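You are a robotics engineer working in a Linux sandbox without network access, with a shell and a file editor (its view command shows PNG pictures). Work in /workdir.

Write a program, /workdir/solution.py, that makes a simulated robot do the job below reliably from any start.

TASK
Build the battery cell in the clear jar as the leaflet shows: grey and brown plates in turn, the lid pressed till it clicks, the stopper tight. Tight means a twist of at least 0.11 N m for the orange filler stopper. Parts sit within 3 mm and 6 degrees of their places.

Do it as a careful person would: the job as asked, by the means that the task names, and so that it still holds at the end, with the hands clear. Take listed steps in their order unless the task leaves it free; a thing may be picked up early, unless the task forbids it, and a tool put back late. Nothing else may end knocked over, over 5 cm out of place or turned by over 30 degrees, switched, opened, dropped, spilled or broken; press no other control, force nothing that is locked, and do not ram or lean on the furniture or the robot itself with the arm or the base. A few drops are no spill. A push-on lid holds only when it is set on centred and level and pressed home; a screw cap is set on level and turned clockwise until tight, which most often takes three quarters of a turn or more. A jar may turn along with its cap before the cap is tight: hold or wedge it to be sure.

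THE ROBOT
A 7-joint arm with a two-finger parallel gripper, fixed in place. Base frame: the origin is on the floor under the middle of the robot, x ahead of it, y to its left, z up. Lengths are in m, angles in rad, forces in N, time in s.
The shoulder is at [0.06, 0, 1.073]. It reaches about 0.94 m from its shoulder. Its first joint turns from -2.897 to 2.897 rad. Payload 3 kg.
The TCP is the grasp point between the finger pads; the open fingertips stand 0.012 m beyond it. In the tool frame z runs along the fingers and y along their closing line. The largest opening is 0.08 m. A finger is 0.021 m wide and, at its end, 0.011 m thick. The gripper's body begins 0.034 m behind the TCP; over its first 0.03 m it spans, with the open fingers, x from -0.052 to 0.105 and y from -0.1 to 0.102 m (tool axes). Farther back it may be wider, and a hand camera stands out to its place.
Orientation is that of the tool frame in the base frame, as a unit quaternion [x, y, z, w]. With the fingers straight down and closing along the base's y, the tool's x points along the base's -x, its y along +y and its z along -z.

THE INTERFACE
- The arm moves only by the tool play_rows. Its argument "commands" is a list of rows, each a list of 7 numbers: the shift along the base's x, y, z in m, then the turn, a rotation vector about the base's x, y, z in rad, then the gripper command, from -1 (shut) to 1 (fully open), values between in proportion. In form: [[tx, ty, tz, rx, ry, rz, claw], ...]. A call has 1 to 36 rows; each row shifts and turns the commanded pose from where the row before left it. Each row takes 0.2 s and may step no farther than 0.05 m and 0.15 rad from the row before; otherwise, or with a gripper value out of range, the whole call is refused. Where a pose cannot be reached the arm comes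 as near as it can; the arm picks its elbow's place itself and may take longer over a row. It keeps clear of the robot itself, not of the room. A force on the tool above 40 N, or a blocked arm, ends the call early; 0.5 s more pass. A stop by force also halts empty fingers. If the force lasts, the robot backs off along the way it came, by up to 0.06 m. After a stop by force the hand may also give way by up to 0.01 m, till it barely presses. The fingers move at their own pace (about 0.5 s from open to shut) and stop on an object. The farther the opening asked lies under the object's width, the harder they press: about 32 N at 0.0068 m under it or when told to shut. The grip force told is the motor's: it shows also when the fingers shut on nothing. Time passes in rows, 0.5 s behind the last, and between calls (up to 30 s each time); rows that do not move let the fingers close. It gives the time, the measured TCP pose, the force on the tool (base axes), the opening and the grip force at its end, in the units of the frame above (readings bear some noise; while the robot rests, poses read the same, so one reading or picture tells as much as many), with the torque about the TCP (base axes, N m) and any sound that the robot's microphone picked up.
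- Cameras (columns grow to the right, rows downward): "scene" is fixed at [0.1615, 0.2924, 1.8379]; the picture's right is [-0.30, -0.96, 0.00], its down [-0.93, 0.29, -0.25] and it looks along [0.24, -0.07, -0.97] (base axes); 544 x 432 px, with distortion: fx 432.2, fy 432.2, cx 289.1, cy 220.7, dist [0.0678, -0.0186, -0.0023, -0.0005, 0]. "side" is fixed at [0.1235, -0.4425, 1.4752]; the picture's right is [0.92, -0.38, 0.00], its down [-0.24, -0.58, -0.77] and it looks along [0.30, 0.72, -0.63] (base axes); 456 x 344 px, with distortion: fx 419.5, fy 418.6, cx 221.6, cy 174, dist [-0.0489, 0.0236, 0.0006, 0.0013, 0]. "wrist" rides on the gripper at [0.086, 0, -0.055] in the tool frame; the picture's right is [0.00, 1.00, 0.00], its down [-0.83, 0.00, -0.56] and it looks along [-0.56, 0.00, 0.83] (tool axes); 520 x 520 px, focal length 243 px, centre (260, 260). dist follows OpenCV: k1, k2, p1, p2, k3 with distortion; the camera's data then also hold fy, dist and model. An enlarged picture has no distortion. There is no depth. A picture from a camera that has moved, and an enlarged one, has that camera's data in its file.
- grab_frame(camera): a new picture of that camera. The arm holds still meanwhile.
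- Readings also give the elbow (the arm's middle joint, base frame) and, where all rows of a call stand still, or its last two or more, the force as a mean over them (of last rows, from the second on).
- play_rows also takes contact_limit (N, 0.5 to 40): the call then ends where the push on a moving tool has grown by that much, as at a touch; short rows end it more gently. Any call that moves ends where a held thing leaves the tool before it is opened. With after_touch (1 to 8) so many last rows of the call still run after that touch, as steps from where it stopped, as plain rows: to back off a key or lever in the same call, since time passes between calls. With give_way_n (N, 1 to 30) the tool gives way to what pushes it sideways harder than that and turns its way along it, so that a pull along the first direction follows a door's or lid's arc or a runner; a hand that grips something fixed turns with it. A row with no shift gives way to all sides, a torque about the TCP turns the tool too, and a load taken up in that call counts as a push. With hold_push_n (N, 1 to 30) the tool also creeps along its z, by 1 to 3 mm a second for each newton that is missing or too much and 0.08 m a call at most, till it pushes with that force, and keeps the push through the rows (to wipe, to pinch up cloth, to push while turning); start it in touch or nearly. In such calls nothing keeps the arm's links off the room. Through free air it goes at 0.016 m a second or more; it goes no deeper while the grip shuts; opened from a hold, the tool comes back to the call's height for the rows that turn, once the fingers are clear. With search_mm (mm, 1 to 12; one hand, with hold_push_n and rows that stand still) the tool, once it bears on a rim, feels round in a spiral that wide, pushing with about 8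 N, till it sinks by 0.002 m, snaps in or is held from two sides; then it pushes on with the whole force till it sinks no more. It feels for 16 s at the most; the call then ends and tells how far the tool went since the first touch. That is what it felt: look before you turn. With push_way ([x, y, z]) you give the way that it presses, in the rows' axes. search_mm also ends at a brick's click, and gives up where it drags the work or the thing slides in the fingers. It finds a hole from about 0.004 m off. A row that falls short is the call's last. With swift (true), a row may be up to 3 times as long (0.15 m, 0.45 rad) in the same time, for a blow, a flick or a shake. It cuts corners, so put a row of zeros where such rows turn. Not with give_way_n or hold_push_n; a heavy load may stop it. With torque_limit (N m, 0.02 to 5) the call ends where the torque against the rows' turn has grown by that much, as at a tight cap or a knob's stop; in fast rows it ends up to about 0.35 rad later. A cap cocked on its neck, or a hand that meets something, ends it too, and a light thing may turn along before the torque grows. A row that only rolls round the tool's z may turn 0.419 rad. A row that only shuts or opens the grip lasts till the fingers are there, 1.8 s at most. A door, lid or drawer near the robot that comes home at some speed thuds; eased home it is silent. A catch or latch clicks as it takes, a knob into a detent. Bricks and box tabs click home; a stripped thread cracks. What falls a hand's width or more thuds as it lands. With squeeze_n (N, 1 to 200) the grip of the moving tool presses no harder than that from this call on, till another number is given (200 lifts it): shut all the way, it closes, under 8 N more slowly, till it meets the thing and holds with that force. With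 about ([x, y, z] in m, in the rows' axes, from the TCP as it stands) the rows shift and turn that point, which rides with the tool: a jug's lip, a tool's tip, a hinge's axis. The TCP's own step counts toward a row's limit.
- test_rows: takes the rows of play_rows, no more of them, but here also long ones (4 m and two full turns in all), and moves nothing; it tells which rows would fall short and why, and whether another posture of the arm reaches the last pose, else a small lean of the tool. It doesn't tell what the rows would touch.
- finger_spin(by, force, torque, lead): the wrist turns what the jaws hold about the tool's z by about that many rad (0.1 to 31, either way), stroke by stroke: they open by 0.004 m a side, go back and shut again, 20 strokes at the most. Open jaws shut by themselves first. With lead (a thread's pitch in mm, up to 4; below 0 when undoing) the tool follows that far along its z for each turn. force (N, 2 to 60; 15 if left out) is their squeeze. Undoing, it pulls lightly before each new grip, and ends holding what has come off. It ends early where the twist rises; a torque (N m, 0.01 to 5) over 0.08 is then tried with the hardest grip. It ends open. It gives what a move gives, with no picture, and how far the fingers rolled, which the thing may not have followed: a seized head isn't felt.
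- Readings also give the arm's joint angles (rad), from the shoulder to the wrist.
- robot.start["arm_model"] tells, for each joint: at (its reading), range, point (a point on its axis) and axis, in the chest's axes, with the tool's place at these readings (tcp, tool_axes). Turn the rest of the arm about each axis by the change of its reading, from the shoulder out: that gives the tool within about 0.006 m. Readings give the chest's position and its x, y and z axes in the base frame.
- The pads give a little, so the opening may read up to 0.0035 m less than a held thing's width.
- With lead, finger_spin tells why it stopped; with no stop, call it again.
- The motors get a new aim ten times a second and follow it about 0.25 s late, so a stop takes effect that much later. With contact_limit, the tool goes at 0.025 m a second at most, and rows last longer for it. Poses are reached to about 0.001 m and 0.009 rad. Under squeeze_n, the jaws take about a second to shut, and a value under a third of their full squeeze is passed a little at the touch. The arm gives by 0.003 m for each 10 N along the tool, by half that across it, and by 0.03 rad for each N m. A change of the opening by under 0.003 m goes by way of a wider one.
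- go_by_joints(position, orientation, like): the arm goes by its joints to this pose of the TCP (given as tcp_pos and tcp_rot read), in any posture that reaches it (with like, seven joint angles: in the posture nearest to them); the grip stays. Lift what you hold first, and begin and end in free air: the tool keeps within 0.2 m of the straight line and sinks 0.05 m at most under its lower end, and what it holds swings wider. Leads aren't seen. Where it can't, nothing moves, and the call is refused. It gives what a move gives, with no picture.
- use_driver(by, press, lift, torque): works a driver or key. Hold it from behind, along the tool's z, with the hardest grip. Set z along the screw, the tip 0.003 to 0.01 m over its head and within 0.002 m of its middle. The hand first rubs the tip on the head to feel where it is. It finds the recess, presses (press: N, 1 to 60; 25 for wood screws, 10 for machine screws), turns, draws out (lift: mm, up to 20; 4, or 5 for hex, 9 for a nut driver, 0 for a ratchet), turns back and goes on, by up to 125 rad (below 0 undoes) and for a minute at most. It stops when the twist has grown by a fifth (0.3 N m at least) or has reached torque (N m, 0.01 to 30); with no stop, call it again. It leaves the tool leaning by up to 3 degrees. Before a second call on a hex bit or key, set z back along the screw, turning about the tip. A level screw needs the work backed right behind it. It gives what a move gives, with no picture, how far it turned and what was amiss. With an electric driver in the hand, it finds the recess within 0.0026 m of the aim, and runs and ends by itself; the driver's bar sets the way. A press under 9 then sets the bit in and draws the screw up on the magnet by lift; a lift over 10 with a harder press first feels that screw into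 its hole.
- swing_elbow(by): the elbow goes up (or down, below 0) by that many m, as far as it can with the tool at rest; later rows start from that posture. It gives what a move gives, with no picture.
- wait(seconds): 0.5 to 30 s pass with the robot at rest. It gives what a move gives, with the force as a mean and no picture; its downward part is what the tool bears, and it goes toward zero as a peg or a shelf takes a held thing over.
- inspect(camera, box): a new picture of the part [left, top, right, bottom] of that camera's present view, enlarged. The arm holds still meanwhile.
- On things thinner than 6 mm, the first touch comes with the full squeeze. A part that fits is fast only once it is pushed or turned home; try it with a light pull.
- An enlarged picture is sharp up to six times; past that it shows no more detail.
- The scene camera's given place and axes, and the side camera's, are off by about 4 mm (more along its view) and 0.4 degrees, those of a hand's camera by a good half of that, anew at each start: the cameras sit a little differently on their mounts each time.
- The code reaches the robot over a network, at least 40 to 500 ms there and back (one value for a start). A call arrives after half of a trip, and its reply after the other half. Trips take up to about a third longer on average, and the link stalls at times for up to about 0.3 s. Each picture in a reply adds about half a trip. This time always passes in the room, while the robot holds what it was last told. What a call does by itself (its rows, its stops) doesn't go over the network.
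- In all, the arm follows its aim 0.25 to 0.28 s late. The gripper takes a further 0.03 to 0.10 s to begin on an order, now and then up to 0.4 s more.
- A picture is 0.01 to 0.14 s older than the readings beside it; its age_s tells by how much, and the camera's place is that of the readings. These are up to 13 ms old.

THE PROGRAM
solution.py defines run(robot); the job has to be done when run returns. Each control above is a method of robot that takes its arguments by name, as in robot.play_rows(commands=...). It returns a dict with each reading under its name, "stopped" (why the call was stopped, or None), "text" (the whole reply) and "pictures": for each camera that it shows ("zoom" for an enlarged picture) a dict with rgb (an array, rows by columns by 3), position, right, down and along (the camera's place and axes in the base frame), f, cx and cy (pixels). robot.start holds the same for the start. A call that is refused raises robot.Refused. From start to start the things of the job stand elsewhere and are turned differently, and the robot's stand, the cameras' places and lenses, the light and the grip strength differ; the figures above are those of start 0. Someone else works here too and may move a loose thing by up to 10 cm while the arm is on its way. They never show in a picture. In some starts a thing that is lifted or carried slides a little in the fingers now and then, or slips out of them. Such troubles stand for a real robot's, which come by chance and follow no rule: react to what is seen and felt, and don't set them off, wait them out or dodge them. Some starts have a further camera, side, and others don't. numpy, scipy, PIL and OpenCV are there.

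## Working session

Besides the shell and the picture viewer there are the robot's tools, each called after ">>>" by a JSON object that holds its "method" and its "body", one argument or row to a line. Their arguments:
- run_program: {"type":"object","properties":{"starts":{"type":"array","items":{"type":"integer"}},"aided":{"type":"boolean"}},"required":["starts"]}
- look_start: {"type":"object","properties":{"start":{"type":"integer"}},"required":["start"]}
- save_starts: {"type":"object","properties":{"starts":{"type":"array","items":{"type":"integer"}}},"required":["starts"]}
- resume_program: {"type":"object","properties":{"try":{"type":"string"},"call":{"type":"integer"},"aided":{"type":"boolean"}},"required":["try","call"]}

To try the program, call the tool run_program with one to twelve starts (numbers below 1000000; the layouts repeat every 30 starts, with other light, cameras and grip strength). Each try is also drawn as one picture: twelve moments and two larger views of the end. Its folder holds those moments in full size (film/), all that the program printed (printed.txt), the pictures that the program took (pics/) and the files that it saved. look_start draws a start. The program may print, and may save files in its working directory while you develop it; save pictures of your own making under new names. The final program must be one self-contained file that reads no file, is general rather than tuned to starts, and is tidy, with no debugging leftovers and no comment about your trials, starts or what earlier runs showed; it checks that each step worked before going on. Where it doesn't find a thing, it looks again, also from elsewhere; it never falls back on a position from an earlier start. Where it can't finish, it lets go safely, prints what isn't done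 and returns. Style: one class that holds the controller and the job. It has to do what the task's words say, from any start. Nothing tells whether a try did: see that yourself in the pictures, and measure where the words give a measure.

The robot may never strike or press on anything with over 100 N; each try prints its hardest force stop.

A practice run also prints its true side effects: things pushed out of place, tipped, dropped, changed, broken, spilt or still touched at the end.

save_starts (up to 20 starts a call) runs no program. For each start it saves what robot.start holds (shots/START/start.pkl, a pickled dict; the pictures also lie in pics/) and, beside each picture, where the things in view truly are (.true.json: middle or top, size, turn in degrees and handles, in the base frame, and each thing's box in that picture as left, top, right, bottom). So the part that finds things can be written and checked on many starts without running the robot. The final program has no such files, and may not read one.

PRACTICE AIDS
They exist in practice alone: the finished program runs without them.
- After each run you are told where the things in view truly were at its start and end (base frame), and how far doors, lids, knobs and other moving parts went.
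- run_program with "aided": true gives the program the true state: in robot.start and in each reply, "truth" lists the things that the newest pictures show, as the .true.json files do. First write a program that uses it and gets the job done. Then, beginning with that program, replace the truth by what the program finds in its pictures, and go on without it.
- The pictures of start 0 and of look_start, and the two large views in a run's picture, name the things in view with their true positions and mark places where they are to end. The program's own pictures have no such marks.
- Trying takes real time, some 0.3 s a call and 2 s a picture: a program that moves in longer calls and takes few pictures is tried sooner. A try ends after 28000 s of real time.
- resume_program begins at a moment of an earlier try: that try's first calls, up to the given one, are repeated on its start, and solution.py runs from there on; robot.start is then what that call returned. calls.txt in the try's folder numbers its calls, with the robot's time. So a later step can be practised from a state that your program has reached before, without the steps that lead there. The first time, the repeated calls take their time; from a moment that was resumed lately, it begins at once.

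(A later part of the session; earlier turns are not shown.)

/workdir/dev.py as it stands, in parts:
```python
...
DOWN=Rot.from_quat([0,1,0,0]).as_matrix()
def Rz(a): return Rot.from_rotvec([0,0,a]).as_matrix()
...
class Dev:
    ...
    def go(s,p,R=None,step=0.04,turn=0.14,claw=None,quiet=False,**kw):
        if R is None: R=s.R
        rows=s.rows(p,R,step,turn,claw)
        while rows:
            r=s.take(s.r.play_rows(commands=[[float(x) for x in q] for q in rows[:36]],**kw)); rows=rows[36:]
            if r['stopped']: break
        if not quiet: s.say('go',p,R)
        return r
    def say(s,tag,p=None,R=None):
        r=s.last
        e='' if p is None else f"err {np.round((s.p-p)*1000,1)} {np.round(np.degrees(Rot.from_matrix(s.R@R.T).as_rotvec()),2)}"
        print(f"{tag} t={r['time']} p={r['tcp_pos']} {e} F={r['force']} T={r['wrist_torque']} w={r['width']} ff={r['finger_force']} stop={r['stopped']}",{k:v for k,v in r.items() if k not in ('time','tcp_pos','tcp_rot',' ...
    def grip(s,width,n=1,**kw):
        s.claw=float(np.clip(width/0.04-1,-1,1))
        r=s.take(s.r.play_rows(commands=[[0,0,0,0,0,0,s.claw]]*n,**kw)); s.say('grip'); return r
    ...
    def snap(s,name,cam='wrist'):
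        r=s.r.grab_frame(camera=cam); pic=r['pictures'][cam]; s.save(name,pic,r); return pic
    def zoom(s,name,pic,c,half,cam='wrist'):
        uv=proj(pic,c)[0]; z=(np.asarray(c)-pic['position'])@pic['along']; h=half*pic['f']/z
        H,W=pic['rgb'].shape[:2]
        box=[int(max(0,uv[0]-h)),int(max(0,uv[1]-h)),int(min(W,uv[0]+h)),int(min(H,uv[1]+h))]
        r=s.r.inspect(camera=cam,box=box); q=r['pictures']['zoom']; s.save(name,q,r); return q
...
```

>>> {"method": "run_program", "body": {
  "starts": [2,32,4,5],
  "aided": true
}}

```text
start 2: the program ran to its end; ended at 147 s after 137 calls; force stops 0; side effects: none; picture: runs/008_start2/film.png
truly, at the start (base frame, m): grey negative plate middle [0.447, 0.362, 0.794], turned -66.0 degrees; grey negative plate middle [0.484, 0.378, 0.794], turned -66.0 degrees; grey negative plate middle [0.52, 0.395, 0.794], turned -66.0 degrees; grey negative plate middle [0.557, 0.411, 0.794], turned -66.0 degrees; grey negative plate middle [0.593, 0.427, 0.794], turned -66.0 degrees; long post strap middle [0.322, 0.304, 0.758], turned 81.0 degrees; brown positive plate middle [0.399, -0.014, 0.794], turned -112.0 degrees; brown positive plate middle [0.436, -0.029, 0.794], turned -112.0 degrees; brown positive plate middle [0.474, -0.044, 0.794], turned -112.0 degrees; brown positive plate middle [0.511, -0.058, 0.794], turned -112.0 degrees; short post strap middle [0.528, -0.215, 0.758], turned 38.0 degrees; black cell lid middle [0.607, 0.219, 0.767], turned 83.0 degrees; orange filler stopper middle [0.705, -0.05, 0.754], turned -1.0 degrees; grey plate board middle [0.52, 0.395, 0.753], turned -66.0 degrees; clear cell jar middle [0.46, 0.15, 0.792], turned -90.0 degrees
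truly, at the end (base frame, m): grey negative plate middle [0.447, 0.362, 0.794], turned -66.0 degrees; grey negative plate middle [0.484, 0.378, 0.794], turned -66.0 degrees; grey negative plate middle [0.52, 0.395, 0.794], turned -66.0 degrees; grey negative plate middle [0.557, 0.411, 0.794], turned -66.0 degrees; grey negative plate middle [0.593, 0.427, 0.794], turned -66.0 degrees; long post strap middle [0.322, 0.304, 0.758], turned 81.0 degrees; brown positive plate middle [0.399, -0.014, 0.794], turned -112.0 degrees; brown positive plate middle [0.436, -0.029, 0.794], turned -112.0 degrees; brown positive plate middle [0.474, -0.044, 0.794], turned -112.0 degrees; brown positive plate middle [0.511, -0.058, 0.794], turned -112.0 degrees; short post strap middle [0.528, -0.215, 0.758], turned 38.0 degrees; black cell lid middle [0.608, 0.219, 0.767], turned 84.0 degrees; orange filler stopper middle [0.705, -0.05, 0.754], turned -1.0 degrees; clear cell jar middle [0.46, 0.15, 0.792], turned -90.0 degrees; leaflet middle [0.824, 0.234, 0.873], turned -90.0 degrees; vent rest middle [0.605, 0.07, 0.748], turned -90.0 degrees
 {"joints allow a turn about the tool's z of": [3.84, -3.142]}
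grip t=124.1 p=[0.6084, 0.2193, 0.7945]  F=[0.2, 0.3, 1.2] T=[-0.04, 0.01, -0.02] w=0.0437 ff=0.1 stop=None {'mean force': [0.15, -0.09, -0.02], "joints allow a turn about the tool's z of": [3.84, -3.142]}
TRUTH [([0.609, 0.221, 0.767], 84.0, 0)]
TRUTH [([0.609, 0.221, 0.767], 84.0, 0)]
grip t=131.6 p=[0.6087, 0.221, 0.7949]  F=[0.4, -1.0, -0.4] T=[0.01, 0.06, 0.0] w=0.0223 ff=24.1 stop=None {'mean force': [-0.26, 0.02, 0.62], "joints allow a turn about the tool's z of": [3.84, -3.142]}
go t=132.6 p=[0.6099, 0.2197, 0.844] err [ 0.9 -1.3 -0.5] [-0.24  0.09 -0.  ] F=[-0.2, 0.3, -1.1] T=[0.01, 0.0, 0.0] w=0.0223 ff=23.5 stop=None {"joints allow a turn about the tool's z of": [3.84, -3.142]}
TRUTH [([0.61, 0.219, 0.817], 84.0, 1)]
go t=133.9 p=[0.6082, 0.222, 0.8948] err [-0.8  1.   0.3] [-0.25 -0.07  0.16] F=[-0.7, 0.3, -0.6] T=[0.02, -0.03, -0.01] w=0.0223 ff=23.8 stop=None {"joints allow a turn about the tool's z of": [3.84, -2.618]}
TRUTH [([0.609, 0.221, 0.868], 84.0, 1)]
go t=135.2 p=[0.608, 0.2218, 0.9441] err [-1.   0.8 -0.4] [ 0.23 -0.26  0.09] F=[0.5, 0.4, -0.2] T=[0.0, -0.02, 0.0] w=0.0223 ff=24.0 stop=None {"joints allow a turn about the tool's z of": [3.665, -2.618]}
TRUTH [([0.608, 0.221, 0.917], 84.0, 1)]
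go t=136.4 p=[0.6099, 0.2199, 0.9927] err [ 0.9 -1.1 -1.8] [-0.32  0.02  0.09] F=[0.4, 0.5, -1.3] T=[-0.03, 0.02, -0.01] w=0.0223 ff=24.5 stop=None {"joints allow a turn about the tool's z of": [3.316, -2.443]}
TRUTH [([0.61, 0.219, 0.966], 84.0, 1)]
go t=137.9 p=[0.51, 0.2202, 0.9971] err [ 1.  -0.8  2.6] [ 0.08 -0.09 -0.  ] F=[0.1, -0.3, -0.4] T=[0.02, 0.01, 0.0] w=0.0223 ff=24.1 stop=None {"joints allow a turn about the tool's z of": [2.967, -2.618]}
TRUTH [([0.51, 0.22, 0.97], 84.0, 1)]
go t=139.5 p=[0.609, 0.2204, 0.9935] err [ 0.  -0.6 -1. ] [ 0.09  0.08 -0.  ] F=[-1.4, -0.4, -1.1] T=[0.03, -0.02, 0.01] w=0.0223 ff=24.2 stop=None {"joints allow a turn about the tool's z of": [3.316, -2.443]}
TRUTH [([0.609, 0.22, 0.966], 84.0, 0)]
go t=141.3 p=[0.6088, 0.2242, 0.8151] err [-0.2  3.2  0.6] [ 0.26  0.23 -0.  ] F=[1.2, 0.8, 0.5] T=[0.02, 0.01, 0.0] w=0.0223 ff=24.5 stop=None {"joints allow a turn about the tool's z of": [3.84, -3.142]}
grip t=145.4 p=[0.6082, 0.2193, 0.7955]  F=[0.4, 0.2, -0.5] T=[-0.08, -0.01, 0.01] w=0.0436 ff=0.0 stop=None {'mean force': [-0.19, -0.23, 0.0], "joints allow a turn about the tool's z of": [3.84, -3.142]}
TRUTH [([0.608, 0.219, 0.767], 84.0, 0)]

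start 32: the program ran to its end; ended at 89 s after 83 calls; force stops 0; side effects: none; picture: runs/008_start32/film.png
truly, at the start (base frame, m): grey negative plate middle [0.447, 0.362, 0.794], turned -66.0 degrees; grey negative plate middle [0.484, 0.378, 0.794], turned -66.0 degrees; grey negative plate middle [0.52, 0.395, 0.794], turned -66.0 degrees; grey negative plate middle [0.557, 0.411, 0.794], turned -66.0 degrees; grey negative plate middle [0.593, 0.427, 0.794], turned -66.0 degrees; long post strap middle [0.322, 0.304, 0.758], turned 81.0 degrees; brown positive plate middle [0.399, -0.014, 0.794], turned -112.0 degrees; brown positive plate middle [0.436, -0.029, 0.794], turned -112.0 degrees; brown positive plate middle [0.474, -0.044, 0.794], turned -112.0 degrees; brown positive plate middle [0.511, -0.058, 0.794], turned -112.0 degrees; short post strap middle [0.528, -0.215, 0.758], turned 38.0 degrees; black cell lid middle [0.607, 0.219, 0.767], turned 83.0 degrees; orange filler stopper middle [0.705, -0.05, 0.754], turned -1.0 degrees; clear cell jar middle [0.46, 0.15, 0.792], turned -90.0 degrees; grey plate board middle [0.52, 0.395, 0.753], turned -66.0 degrees; vent rest middle [0.605, 0.07, 0.748], turned -90.0 degrees
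truly, at the end (base frame, m): grey negative plate middle [0.447, 0.362, 0.794], turned -66.0 degrees; grey negative plate middle [0.484, 0.378, 0.794], turned -66.0 degrees; grey negative plate middle [0.52, 0.395, 0.794], turned -66.0 degrees; grey negative plate middle [0.557, 0.411, 0.794], turned -66.0 degrees; grey negative plate middle [0.593, 0.427, 0.794], turned -66.0 degrees; long post strap middle [0.322, 0.304, 0.758], turned 81.0 degrees; brown positive plate middle [0.399, -0.014, 0.794], turned -112.0 degrees; brown positive plate middle [0.436, -0.029, 0.794], turned -112.0 degrees; brown positive plate middle [0.474, -0.044, 0.794], turned -112.0 degrees; brown positive plate middle [0.511, -0.058, 0.794], turned -112.0 degrees; short post strap middle [0.528, -0.215, 0.758], turned 38.0 degrees; black cell lid middle [0.606, 0.23, 0.767], turned 84.0 degrees; orange filler stopper middle [0.705, -0.05, 0.754], turned -1.0 degrees; clear cell jar middle [0.46, 0.15, 0.792], turned -90.0 degrees; leaflet middle [0.824, 0.234, 0.873], turned -90.0 degrees; vent rest middle [0.605, 0.07, 0.748], turned -90.0 degrees
=None {"joints allow a turn about the tool's z of": [3.84, -3.142]}
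grip t=64.3 p=[0.6085, 0.2286, 0.7948]  F=[0.4, -0.4, -0.6] T=[-0.03, -0.01, 0.03] w=0.0435 ff=0.1 stop=None {'mean force': [-0.14, 0.11, -0.24], "joints allow a turn about the tool's z of": [3.84, -3.142]}
TRUTH [([0.609, 0.23, 0.767], 84.0, 0)]
TRUTH [([0.609, 0.23, 0.767], 84.0, 0)]
grip t=72.1 p=[0.6084, 0.2295, 0.7951]  F=[-1.7, -0.4, 3.0] T=[-0.16, 0.08, -0.06] w=0.0222 ff=44.1 stop=None {'mean force': [-0.39, -0.26, 1.23], "joints allow a turn about the tool's z of": [3.84, -3.142]}
go t=73.4 p=[0.6081, 0.2303, 0.8437] err [-0.9  0.3 -0.8] [ 0.32 -0.02 -0.32] F=[0.7, -0.1, -0.6] T=[0.01, 0.01, 0.01] w=0.0222 ff=43.7 stop=None {"joints allow a turn about the tool's z of": [3.665, -3.142]}
TRUTH [([0.608, 0.231, 0.816], 83.0, 0)]
go t=74.7 p=[0.6108, 0.2306, 0.8945] err [1.8 0.6 0. ] [-0.41 -0.06  0.16] F=[-0.6, -0.7, -1.3] T=[-0.01, -0.01, -0.01] w=0.0222 ff=44.1 stop=None {"joints allow a turn about the tool's z of": [3.665, -3.142]}
TRUTH [([0.611, 0.231, 0.867], 84.0, 1)]
go t=76.1 p=[0.609, 0.231, 0.9437] err [ 0.   1.  -0.8] [0.17 0.15 0.09] F=[0.1, -0.2, -1.2] T=[-0.04, 0.0, 0.0] w=0.0222 ff=44.5 stop=None {"joints allow a turn about the tool's z of": [3.316, -2.618]}
TRUTH [([0.609, 0.231, 0.916], 84.0, 0)]
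go t=77.4 p=[0.609, 0.23, 0.9939] err [ 0.   0.  -0.6] [0.25 0.07 0.09] F=[0.5, -0.4, -0.2] T=[0.01, 0.0, 0.01] w=0.0222 ff=44.0 stop=None {"joints allow a turn about the tool's z of": [3.142, -2.618]}
TRUTH [([0.609, 0.231, 0.966], 84.0, 0)]
go t=79.0 p=[0.507, 0.2276, 0.9956] err [-2.  -2.4  1.1] [-0.1  -0.4  -0.32] F=[0.1, 0.1, -0.6] T=[-0.04, 0.01, 0.03] w=0.0223 ff=44.1 stop=None {"joints allow a turn about the tool's z of": [2.967, -2.618]}
TRUTH [([0.508, 0.228, 0.968], 83.0, 1)]
go t=80.5 p=[0.6107, 0.2298, 0.995] err [ 1.7 -0.2  0.5] [-0.08  0.09 -0.  ] F=[-0.6, -0.1, -0.4] T=[-0.01, -0.02, 0.03] w=0.0223 ff=44.5 stop=None {"joints allow a turn about the tool's z of": [3.665, -2.618]}
TRUTH [([0.611, 0.23, 0.967], 84.0, 0)]
go t=82.4 p=[0.6109, 0.2322, 0.8151] err [1.9 2.2 0.6] [-0.01 -0.16  0.16] F=[0.2, 0.3, -0.4] T=[-0.02, 0.01, 0.0] w=0.0223 ff=43.5 stop=None {"joints allow a turn about the tool's z of": [3.665, -3.142]}
grip t=86.7 p=[0.6065, 0.2294, 0.7952]  F=[0.0, 0.4, -0.1] T=[0.01, 0.01, 0.01] w=0.0438 ff=0.1 stop=None {'mean force': [-0.01, -0.24, 0.04], "joints allow a turn about the tool's z of": [3.84, -3.142]}
TRUTH [([0.606, 0.23, 0.767], 84.0, 0)]

start 4: the program ran to its end; ended at 122 s after 89 calls; force stops 0; side effects: none; picture: runs/008_start4/film.png
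truly, at the start (base frame, m): grey negative plate middle [0.44, 0.471, 0.794], turned -91.0 degrees; grey negative plate middle [0.48, 0.47, 0.794], turned -91.0 degrees; grey negative plate middle [0.52, 0.469, 0.794], turned -91.0 degrees; grey negative plate middle [0.559, 0.468, 0.794], turned -91.0 degrees; grey negative plate middle [0.599, 0.467, 0.794], turned -91.0 degrees; long post strap middle [0.71, 0.469, 0.758], turned 74.0 degrees; brown positive plate middle [0.521, -0.019, 0.794], turned -88.0 degrees; brown positive plate middle [0.561, -0.018, 0.794], turned -88.0 degrees; brown positive plate middle [0.601, -0.016, 0.794], turned -88.0 degrees; brown positive plate middle [0.641, -0.015, 0.794], turned -88.0 degrees; short post strap middle [0.367, 0.091, 0.758], turned 15.0 degrees; black cell lid middle [0.702, 0.282, 0.767], turned -127.0 degrees; orange filler stopper middle [0.461, 0.155, 0.754], turned 65.0 degrees; clear cell jar middle [0.51, 0.25, 0.792], turned -90.0 degrees; grey plate board middle [0.52, 0.469, 0.753], turned -91.0 degrees
truly, at the end (base frame, m): grey negative plate middle [0.44, 0.471, 0.794], turned -91.0 degrees; grey negative plate middle [0.48, 0.47, 0.794], turned -91.0 degrees; grey negative plate middle [0.52, 0.469, 0.794], turned -91.0 degrees; grey negative plate middle [0.559, 0.468, 0.794], turned -91.0 degrees; grey negative plate middle [0.599, 0.467, 0.794], turned -91.0 degrees; long post strap middle [0.71, 0.469, 0.758], turned 74.0 degrees; brown positive plate middle [0.521, -0.019, 0.794], turned -88.0 degrees; brown positive plate middle [0.561, -0.018, 0.794], turned -88.0 degrees; brown positive plate middle [0.601, -0.016, 0.794], turned -88.0 degrees; brown positive plate middle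 [0.641, -0.015, 0.794], turned -88.0 degrees; short post strap middle [0.367, 0.091, 0.758], turned 15.0 degrees; black cell lid middle [0.705, 0.29, 0.767], turned -127.0 degrees; orange filler stopper middle [0.461, 0.155, 0.754], turned 65.0 degrees; vent rest middle [0.655, 0.17, 0.748], turned -90.0 degrees; leaflet middle [0.896, 0.199, 0.873], turned -92.0 degrees; clear cell jar middle [0.51, 0.25, 0.792], turned -90.0 degrees
tool's z of": [2.967, -3.491]}
grip t=92.9 p=[0.7027, 0.2886, 0.7944]  F=[-1.0, -1.1, 0.3] T=[-0.02, -0.01, -0.01] w=0.0437 ff=0.0 stop=None {'mean force': [-0.1, -0.21, -0.22], "joints allow a turn about the tool's z of": [2.967, -3.491]}
TRUTH [([0.702, 0.287, 0.767], -127.0, 0)]
TRUTH [([0.702, 0.287, 0.767], -127.0, 0)]
grip t=102.2 p=[0.7019, 0.2867, 0.7929]  F=[0.5, 0.5, 1.5] T=[0.03, 0.01, -0.02] w=0.0228 ff=29.1 stop=None {'mean force': [0.08, 0.02, 1.18], "joints allow a turn about the tool's z of": [2.967, -3.491]}
go t=103.6 p=[0.7009, 0.2887, 0.845] err [-1.1  1.7  0.5] [ 0.05 -0.1  -0.13] F=[0.1, 0.0, -1.2] T=[-0.03, 0.0, 0.01] w=0.0228 ff=28.8 stop=None {"joints allow a turn about the tool's z of": [2.967, -3.491]}
TRUTH [([0.701, 0.289, 0.82], -127.0, 0)]
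go t=105.4 p=[0.7019, 0.284, 0.8927] err [-0.1 -3.  -1.8] [ 0.05  0.15 -0.13] F=[0.1, -0.4, -1.6] T=[-0.01, 0.01, -0.01] w=0.0228 ff=29.1 stop=None {"joints allow a turn about the tool's z of": [2.967, -3.491]}
TRUTH [([0.702, 0.284, 0.868], -127.0, 0)]
go t=107.2 p=[0.702, 0.2896, 0.9474] err [0.  2.6 2.9] [0.   0.   0.49] F=[-0.4, -0.1, -0.6] T=[-0.01, -0.02, -0.01] w=0.0228 ff=29.1 stop=None {"joints allow a turn about the tool's z of": [2.967, -3.316]}
TRUTH [([0.702, 0.29, 0.922], -126.0, 0)]
go t=109.0 p=[0.7004, 0.2849, 0.9949] err [-1.6 -2.1  0.4] [ 0.1   0.05 -0.13] F=[-1.2, -0.3, -1.0] T=[-0.03, 0.01, 0.0] w=0.0228 ff=29.0 stop=None {"joints allow a turn about the tool's z of": [2.793, -3.316]}
TRUTH [([0.701, 0.285, 0.969], -127.0, 0)]
go t=111.2 p=[0.6023, 0.2877, 0.994] err [ 0.3  0.7 -0.5] [ 0.1   0.05 -0.02] F=[0.7, 1.4, -1.3] T=[0.0, 0.0, 0.02] w=0.0228 ff=29.2 stop=None {"joints allow a turn about the tool's z of": [2.618, -3.316]}
TRUTH [([0.603, 0.288, 0.968], -127.0, 0)]
go t=113.2 p=[0.7035, 0.2857, 0.9946] err [ 1.5 -1.3  0.1] [-0.41 -0.2  -0.02] F=[-0.3, -0.5, 0.1] T=[-0.01, -0.03, -0.01] w=0.0228 ff=29.2 stop=None {"joints allow a turn about the tool's z of": [2.793, -3.316]}
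TRUTH [([0.703, 0.286, 0.969], -127.0, 0)]
go t=115.6 p=[0.6996, 0.2875, 0.8151] err [-2.4  0.5  0.6] [ 0.    0.   -0.02] F=[0.7, -0.4, -0.4] T=[-0.02, 0.01, -0.01] w=0.0228 ff=28.9 stop=None {"joints allow a turn about the tool's z of": [2.967, -3.491]}
grip t=119.7 p=[0.7046, 0.29, 0.793]  F=[-0.5, -0.3, 1.8] T=[-0.04, -0.01, 0.0] w=0.0435 ff=0.0 stop=None {'mean force': [0.02, 0.02, 1.81], "joints allow a turn about the tool's z of": [2.967, -3.491]}
TRUTH [([0.705, 0.29, 0.767], -127.0, 0)]

start 5: the program ran to its end; ended at 99 s after 89 calls; force stops 0; side effects: none; picture: runs/008_start5/film.png
truly, at the start (base frame, m): grey negative plate middle [0.38, 0.384, 0.794], turned -82.0 degrees; grey negative plate middle [0.419, 0.39, 0.794], turned -82.0 degrees; grey negative plate middle [0.459, 0.396, 0.794], turned -82.0 degrees; grey negative plate middle [0.499, 0.401, 0.794], turned -82.0 degrees; grey negative plate middle [0.538, 0.407, 0.794], turned -82.0 degrees; long post strap middle [0.46, 0.53, 0.758], turned 96.0 degrees; brown positive plate middle [0.388, -0.046, 0.794], turned -56.0 degrees; brown positive plate middle [0.421, -0.024, 0.794], turned -56.0 degrees; brown positive plate middle [0.455, -0.002, 0.794], turned -56.0 degrees; brown positive plate middle [0.488, 0.02, 0.794], turned -56.0 degrees; short post strap middle [0.364, -0.239, 0.758], turned 142.0 degrees; black cell lid middle [0.633, -0.018, 0.767], turned -113.0 degrees; orange filler stopper middle [0.678, 0.219, 0.754], turned 171.0 degrees; grey plate board middle [0.459, 0.396, 0.753], turned -82.0 degrees; clear cell jar middle [0.46, 0.2, 0.792], turned -90.0 degrees
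truly, at the end (base frame, m): grey negative plate middle [0.38, 0.384, 0.794], turned -82.0 degrees; grey negative plate middle [0.419, 0.39, 0.794], turned -82.0 degrees; grey negative plate middle [0.459, 0.396, 0.794], turned -82.0 degrees; grey negative plate middle [0.499, 0.401, 0.794], turned -82.0 degrees; grey negative plate middle [0.538, 0.407, 0.794], turned -82.0 degrees; long post strap middle [0.46, 0.53, 0.758], turned 96.0 degrees; brown positive plate middle [0.388, -0.046, 0.794], turned -56.0 degrees; brown positive plate middle [0.421, -0.024, 0.794], turned -56.0 degrees; brown positive plate middle [0.455, -0.002, 0.794], turned -56.0 degrees; brown positive plate middle [0.488, 0.02, 0.794], turned -56.0 degrees; short post strap middle [0.364, -0.239, 0.758], turned 142.0 degrees; black cell lid middle [0.634, -0.015, 0.767], turned -114.0 degrees; orange filler stopper middle [0.678, 0.219, 0.754], turned 171.0 degrees; vent rest middle [0.605, 0.12, 0.748], turned -90.0 degrees; brown plate board middle [0.438, -0.013, 0.753], turned -56.0 degrees; clear cell jar middle [0.46, 0.2, 0.792], turned -90.0 degrees
's z of": [4.014, -3.142]}
grip t=76.6 p=[0.6352, -0.0154, 0.795]  F=[-0.4, -0.1, 0.3] T=[-0.01, 0.01, 0.0] w=0.0444 ff=0.1 stop=None {'mean force': [0.12, -0.13, -0.23], "joints allow a turn about the tool's z of": [4.014, -3.142]}
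TRUTH [([0.635, -0.016, 0.767], -114.0, 0)]
TRUTH [([0.635, -0.016, 0.767], -114.0, 0)]
grip t=84.1 p=[0.6363, -0.0173, 0.794]  F=[-0.5, -0.6, 0.0] T=[0.04, 0.02, 0.0] w=0.0225 ff=41.8 stop=None {'mean force': [0.11, 0.06, 0.11], "joints allow a turn about the tool's z of": [4.014, -3.142]}
go t=85.1 p=[0.6355, -0.0164, 0.8438] err [ 0.5 -0.4 -0.7] [0.19 0.12 0.08] F=[0.7, -0.3, 0.2] T=[-0.01, 0.01, 0.0] w=0.0225 ff=42.4 stop=None {"joints allow a turn about the tool's z of": [4.014, -3.142]}
TRUTH [([0.636, -0.016, 0.817], -114.0, 0)]
go t=86.2 p=[0.6337, -0.0161, 0.8938] err [-1.3 -0.1 -0.7] [-0.25 -0.03  0.08] F=[-0.1, 0.1, -0.6] T=[0.0, 0.03, 0.01] w=0.0225 ff=41.7 stop=None {"joints allow a turn about the tool's z of": [3.84, -2.443]}
TRUTH [([0.635, -0.016, 0.868], -114.0, 1)]
go t=87.4 p=[0.6353, -0.0152, 0.9442] err [ 0.3  0.8 -0.3] [-0.29 -0.19 -0.24] F=[-0.5, -0.2, -1.1] T=[-0.03, 0.02, -0.03] w=0.0225 ff=42.4 stop=None {"joints allow a turn about the tool's z of": [3.84, -2.443]}
TRUTH [([0.636, -0.015, 0.918], -114.0, 1)]
go t=88.5 p=[0.6342, -0.0162, 0.9951] err [-0.8 -0.2  0.6] [ 0.22 -0.13  0.08] F=[-0.3, -0.1, -0.8] T=[-0.02, -0.02, 0.01] w=0.0225 ff=41.7 stop=None {"joints allow a turn about the tool's z of": [3.84, -2.269]}
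TRUTH [([0.635, -0.015, 0.969], -114.0, 0)]
go t=90.0 p=[0.5349, -0.0145, 0.9941] err [-0.1  1.5 -0.4] [0.1  0.06 0.01] F=[-0.3, -1.0, -0.3] T=[0.03, -0.02, 0.0] w=0.0225 ff=42.8 stop=None {"joints allow a turn about the tool's z of": [3.142, -3.142]}
TRUTH [([0.536, -0.014, 0.968], -114.0, 0)]
go t=91.5 p=[0.6373, -0.0172, 0.995] err [ 2.3 -1.2  0.5] [0.1  0.06 0.01] F=[0.2, 0.4, -1.3] T=[-0.04, -0.03, -0.01] w=0.0225 ff=42.4 stop=None {"joints allow a turn about the tool's z of": [3.84, -2.269]}
TRUTH [([0.638, -0.017, 0.969], -114.0, 0)]
go t=93.3 p=[0.6351, -0.0152, 0.8148] err [0.1 0.8 0.3] [-0.06  0.1   0.01] F=[-0.6, 0.8, 0.4] T=[0.02, -0.03, -0.01] w=0.0225 ff=42.0 stop=None {"joints allow a turn about the tool's z of": [4.014, -3.142]}
grip t=97.1 p=[0.6336, -0.0167, 0.7952]  F=[0.7, 0.7, -0.2] T=[0.02, 0.01, 0.02] w=0.0437 ff=0.1 stop=None {'mean force': [-0.04, 0.06, -0.12], "joints allow a turn about the tool's z of": [4.014, -3.142]}
TRUTH [([0.634, -0.015, 0.767], -114.0, 0)]
```

```bash
cd /workdir; grep acc runs/008_start2/printed.txt | cut -c1-90 | head -14; grep -c 'left the tool\|thud' runs/008_start*/printed.txt; for s in 2 32 4 5; do grep -h '^grip' runs/008_start$s/printed.txt | sed 's/.* w=\([0-9.]*\) ff=\([0-9.]*\).*/\1:\2/' | tr '\n' ' '; echo; done; grep TRUTH runs/008_start2/printed.txt | head -22 | tr -d '\n' | sed 's/TRUTH//g'; grep -v play_rows runs/007_start2/calls.txt | head -5; ls runs/007_start2/film
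```

```text
acc [-0.18  0.91  1.36] [-0.48  0.91  1.16] [-0.663, 0.748, 0.002, -0.002]
acc [-0.8  1.2  0.7] [-0.9  1.2  1.2] [-0.663, 0.748, 0.001, -0.001]
acc [-1.26  0.77  1.29] [-1.16  1.07  1.59] [-0.663, 0.748, 0.001, -0.001]
acc [-0.2  1.3  1.4] [-0.4  1.4  1.1] [-0.663, 0.748, 0.001, -0.001]
acc [-0.67  3.22  1.46] [-0.67  3.12  1.46] [-0.663, 0.748, 0.001, -0.001]
acc [-0.4  2.8  2. ] [-0.4  2.8  1.8] [-0.663, 0.748, 0.001, -0.001]
acc [-0.9   3.27  1.99] [-1.    3.07  1.49] [-0.663, 0.748, 0.001, -0.001]
acc [-0.7  3.4  0.6] [-0.6  3.4  0.5] [-0.663, 0.748, 0.001, -0.001]
acc [0.1  2.56 1.41] [0.1  2.46 1.51] [-0.663, 0.748, 0.001, -0.001]
acc [0.6 2.4 0.5] [0.6 2.5 0.3] [-0.663, 0.748, 0.001, -0.001]
acc [0.17 1.57 0.04] [0.07 2.07 0.14] [-0.663, 0.748, 0.001, -0.001]
acc [ 0.2  2.5 -0.5] [-0.5  1.7 -0.3] [-0.663, 0.748, 0.001, -0.001]
acc [-0.29  2.59  0.27] [-0.09  2.69  0.57] [-0.663, 0.748, 0.001, -0.001]
acc [0.2 2.5 0. ] [0.1 2.6 0.1] [-0.663, 0.748, 0.001, -0.001]
runs/008_start2/printed.txt:0
runs/008_start32/printed.txt:1
runs/008_start4/printed.txt:0
runs/008_start5/printed.txt:0
0.0223:24.0 0.0436:0.0 0.0227:24.3 0.0437:0.0 0.0227:23.8 0.0437:0.1 0.0223:24.1 0.0436:0.0 
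0.0221:44.0 0.0436:0.1 0.022:44.0 0.0442:0.1 0.0223:43.8 0.0435:0.1 0.0222:44.1 0.0438:0.1 
0.023:29.3 0.0436:0.1 0.0226:29.1 0.0444:0.1 0.0225:29.1 0.0437:0.0 0.0228:29.1 0.0435:0.0 
0.0223:41.5 0.0441:0.1 0.0226:42.0 0.0434:0.1 0.0224:41.7 0.0444:0.1 0.0225:41.8 0.0437:0.1 
 [([0.607, 0.219, 0.767], 83.0, 0)] [([0.607, 0.219, 0.818], 83.0, 1)] [([0.606, 0.219, 0.866], 83.0, 1)] [([0.607, 0.219, 0.918], 83.0, 1)] [([0.607, 0.218, 0.967], 83.0, 1)] [([0.507, 0.22, 0.968], 83.0, 1)] [([0.606, 0.217, 0.967], 83.0, 1)] [([0.608, 0.219, 0.767], 83.0, 0)] [([0.608, 0.219, 0.767], 83.0, 0)] [([0.608, 0.218, 0.819], 84.0, 1)] [([0.606, 0.22, 0.867], 83.0, 0)] [([0.61, 0.219, 0.919], 84.0, 0)] [([0.608, 0.221, 0.968], 84.0, 0)] [([0.509, 0.22, 0.967], 84.0, 0)] [([0.609, 0.219, 0.968], 84.0, 0)] [([0.609, 0.22, 0.767], 84.0, 0)] [([0.609, 0.22, 0.767], 84.0, 0)] [([0.61, 0.222, 0.819], 84.0, 0)] [([0.61, 0.222, 0.869], 84.0, 1)] [([0.609, 0.221, 0.917], 84.0, 0)] [([0.61, 0.221, 0.968], 84.0, 0)] [([0.508, 0.221, 0.968], 84.0, 0)]3 6.0 s grab_frame
10 18.2 s inspect
19 37.1 s grab_frame
28 54.9 s inspect
49 78.4 s grab_frame
00_0s.png
01_13s.png
02_18s.png
03_30s.png
04_42s.png
05_58s.png
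06_64s.png
07_74s.png
08_88s.png
09_100s.png
10_106s.png
11_136s.png
```

```bash
cd /workdir; ./lg runs/008_start32/printed.txt 150 | grep -n -B8 -A4 'left the tool\|thud'
```

```text
1-TRUTH [([0.607, 0.219, 0.767], 83.0, 0)]
2-grip t=9.3 p=[0.6066, 0.2176, 0.7953]  F=[-0.5, -0.8, 0.4] w=0.0221 ff=44.0 {'mean force': [0.02, 0.0, 0.11]}
3-go t=11.0 p=[0.6079, 0.2189, 0.844] e[ 0.9 -0.1 -0.5] F=[-0.1, -0.4, -0.9] w=0.0221 ff=43.8 }
4-TRUTH [([0.608, 0.22, 0.816], 83.0, 0)]
5-go t=13.2 p=[0.6064, 0.2202, 0.8947] e[-0.6  1.2  0.2] F=[-0.9, 0.0, -0.8] w=0.0221 ff=43.5 }
6-TRUTH [([0.607, 0.222, 0.867], 83.0, 0)]
7-go t=15.1 p=[0.6073, 0.2182, 0.9448] e[ 0.3 -0.8  0.3] F=[-0.3, 0.3, -0.9] w=0.0221 ff=44.3 }
8-TRUTH [([0.607, 0.22, 0.917], 83.0, 0)]
9:go t=17.0 p=[0.6063, 0.2211, 0.9952] e[-0.7  2.1  0.7] F=[0.0, 0.1, 0.3] w=0.0 ff=26.3 , 'heard': 'thud'}
10-TRUTH [([0.608, 0.222, 0.776], 83.0, 0)]
11-grip t=18.4 p=[0.6064, 0.221, 0.9952]  F=[0.7, -0.3, 0.5] w=0.0436 ff=0.1 {'mean force': [-0.05, -0.22, -0.02]}
12-TRUTH [([0.608, 0.223, 0.767], 83.0, 0)]
13-TRUTH [([0.608, 0.223, 0.767], 83.0, 0)]
```

```bash
cd /workdir
cat > solution.py <<'E'
import sys; sys.path.insert(0,'/workdir')
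from dev import *
import contextlib
np.set_printoptions(precision=1,suppress=True,linewidth=160)
def run(robot):
    with open('log.txt','w') as f, contextlib.redirect_stdout(f): job(robot)
def job(robot):
    d=Dev(robot)
    old=d.rows
    d.rows=lambda *a,**k: old(*a,**k)+[[0,0,0,0,0,0,d.claw]]
    def things(t): return t['things'] if isinstance(t,dict) else t
    def tr(n,cam='wrist'): return [x for x in things(robot.grab_frame(camera=cam)['truth']) if n in x['name']]
    T=things(robot.start['truth']); j=[t for t in T if 'jar' in t['name']][0]
    J=np.r_[j['centre'][:2],0]; RJ=Rz(np.radians(j['yaw']))
    G=[t for t in T if 'grey neg' in t['name']]; B=[t for t in T if 'brown pos' in t['name']]
    def lost(k,phase,name):
        print('LOST',k,phase,d.last['tcp_pos'],d.last.get('heard')); robot.wait(seconds=2)
        d.go([*d.p[:2],1.05],claw=1); d.snap('lost_w'); d.snap('lost_s','scene')
        print('ODD',[(x['centre'],x['yaw'],x['tilt'],x['foot_top_z']) for x in tr(name,'scene') if abs(x['centre'][2]-.794)>.001 and (abs(x['centre'][2]-.808)>.001 or x['tilt']>3)])
    for k in range(9):
        t,s=(G[k//2],-1) if k%2==0 else (B[k//2],1)
        RP=Rz(np.radians(t['yaw'])); R=RP@Rz(np.pi/2)@DOWN
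        p=np.r_[t['centre'][:2],0.838]+RP@[s*0.025,0,0]
        d.go([*p[:2],0.93],R,claw=-0.25,quiet=True); d.go(p+[0,0,0.025],R,quiet=True)
        u=min(tr(t['name']) or [t],key=lambda x:np.linalg.norm(np.subtract(x['centre'],t['centre'])))
        if np.linalg.norm(np.subtract(u['centre'],t['centre']))>0.003: print('MOVED',k,t['centre'],u['centre']); return
        d.go(p,R,contact_limit=5,quiet=True); d.grip(0); z0=d.p[2]
        d.go(p+[0,0,0.03],R,step=0.01,quiet=True)
        if d.last['width']<0.01: return lost(k,'lift1',t['name'])
        d.go([*p[:2],0.962],R,quiet=True)
        if d.last['width']<0.01: return lost(k,'lift2',t['name'])
        q=J+RJ@[s*0.025,0.032-0.008*k,0]; R=RJ@Rz(np.pi/2)@DOWN
        d.go(q+[0,0,0.962],R,quiet=True)
        if d.last['width']<0.01: return lost(k,'carry',t['name'])
        d.go(q+[0,0,0.93],R,quiet=True)
        if d.last['width']<0.01: return lost(k,'lower',t['name'])
        u=max(tr(t['name']),key=lambda x:x['centre'][2]); off=RJ.T@(u['centre']-d.p)*1000+[s*25,0,(z0-.794)*1000]
        print('HELD',k,off,u['yaw']-j['yaw'],u['tilt'],d.last['width'],d.last['finger_force'],d.last['joint angles'])
        if np.abs(off).max()>2.5 or u['tilt']>1: print('SLID'); pic=d.snap(f'slid{k}_w'); d.zoom(f'slid{k}',pic,u['centre'],0.06)
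        q=q-RJ@[0,off[1]/1000,0]
        d.go(q+[0,0,0.86],R,contact_limit=4,step=0.005,quiet=True)
        if not d.last['stopped']: d.go(q+[0,0,0.845],R,contact_limit=3,step=0.0015,quiet=True)
        print('IN',k,d.last['tcp_pos'][2],d.last['force'],d.last['width'],str(d.last['stopped'])[:50])
        if d.last['width']<0.01: return lost(k,'insert',t['name'])
        if d.p[2]>0.86: print('BLOCKED'); return
        d.grip(0.026); d.go(q+[0,0,0.93],R,quiet=True)
    print('DONE')
E
```

```text
(no output)
```

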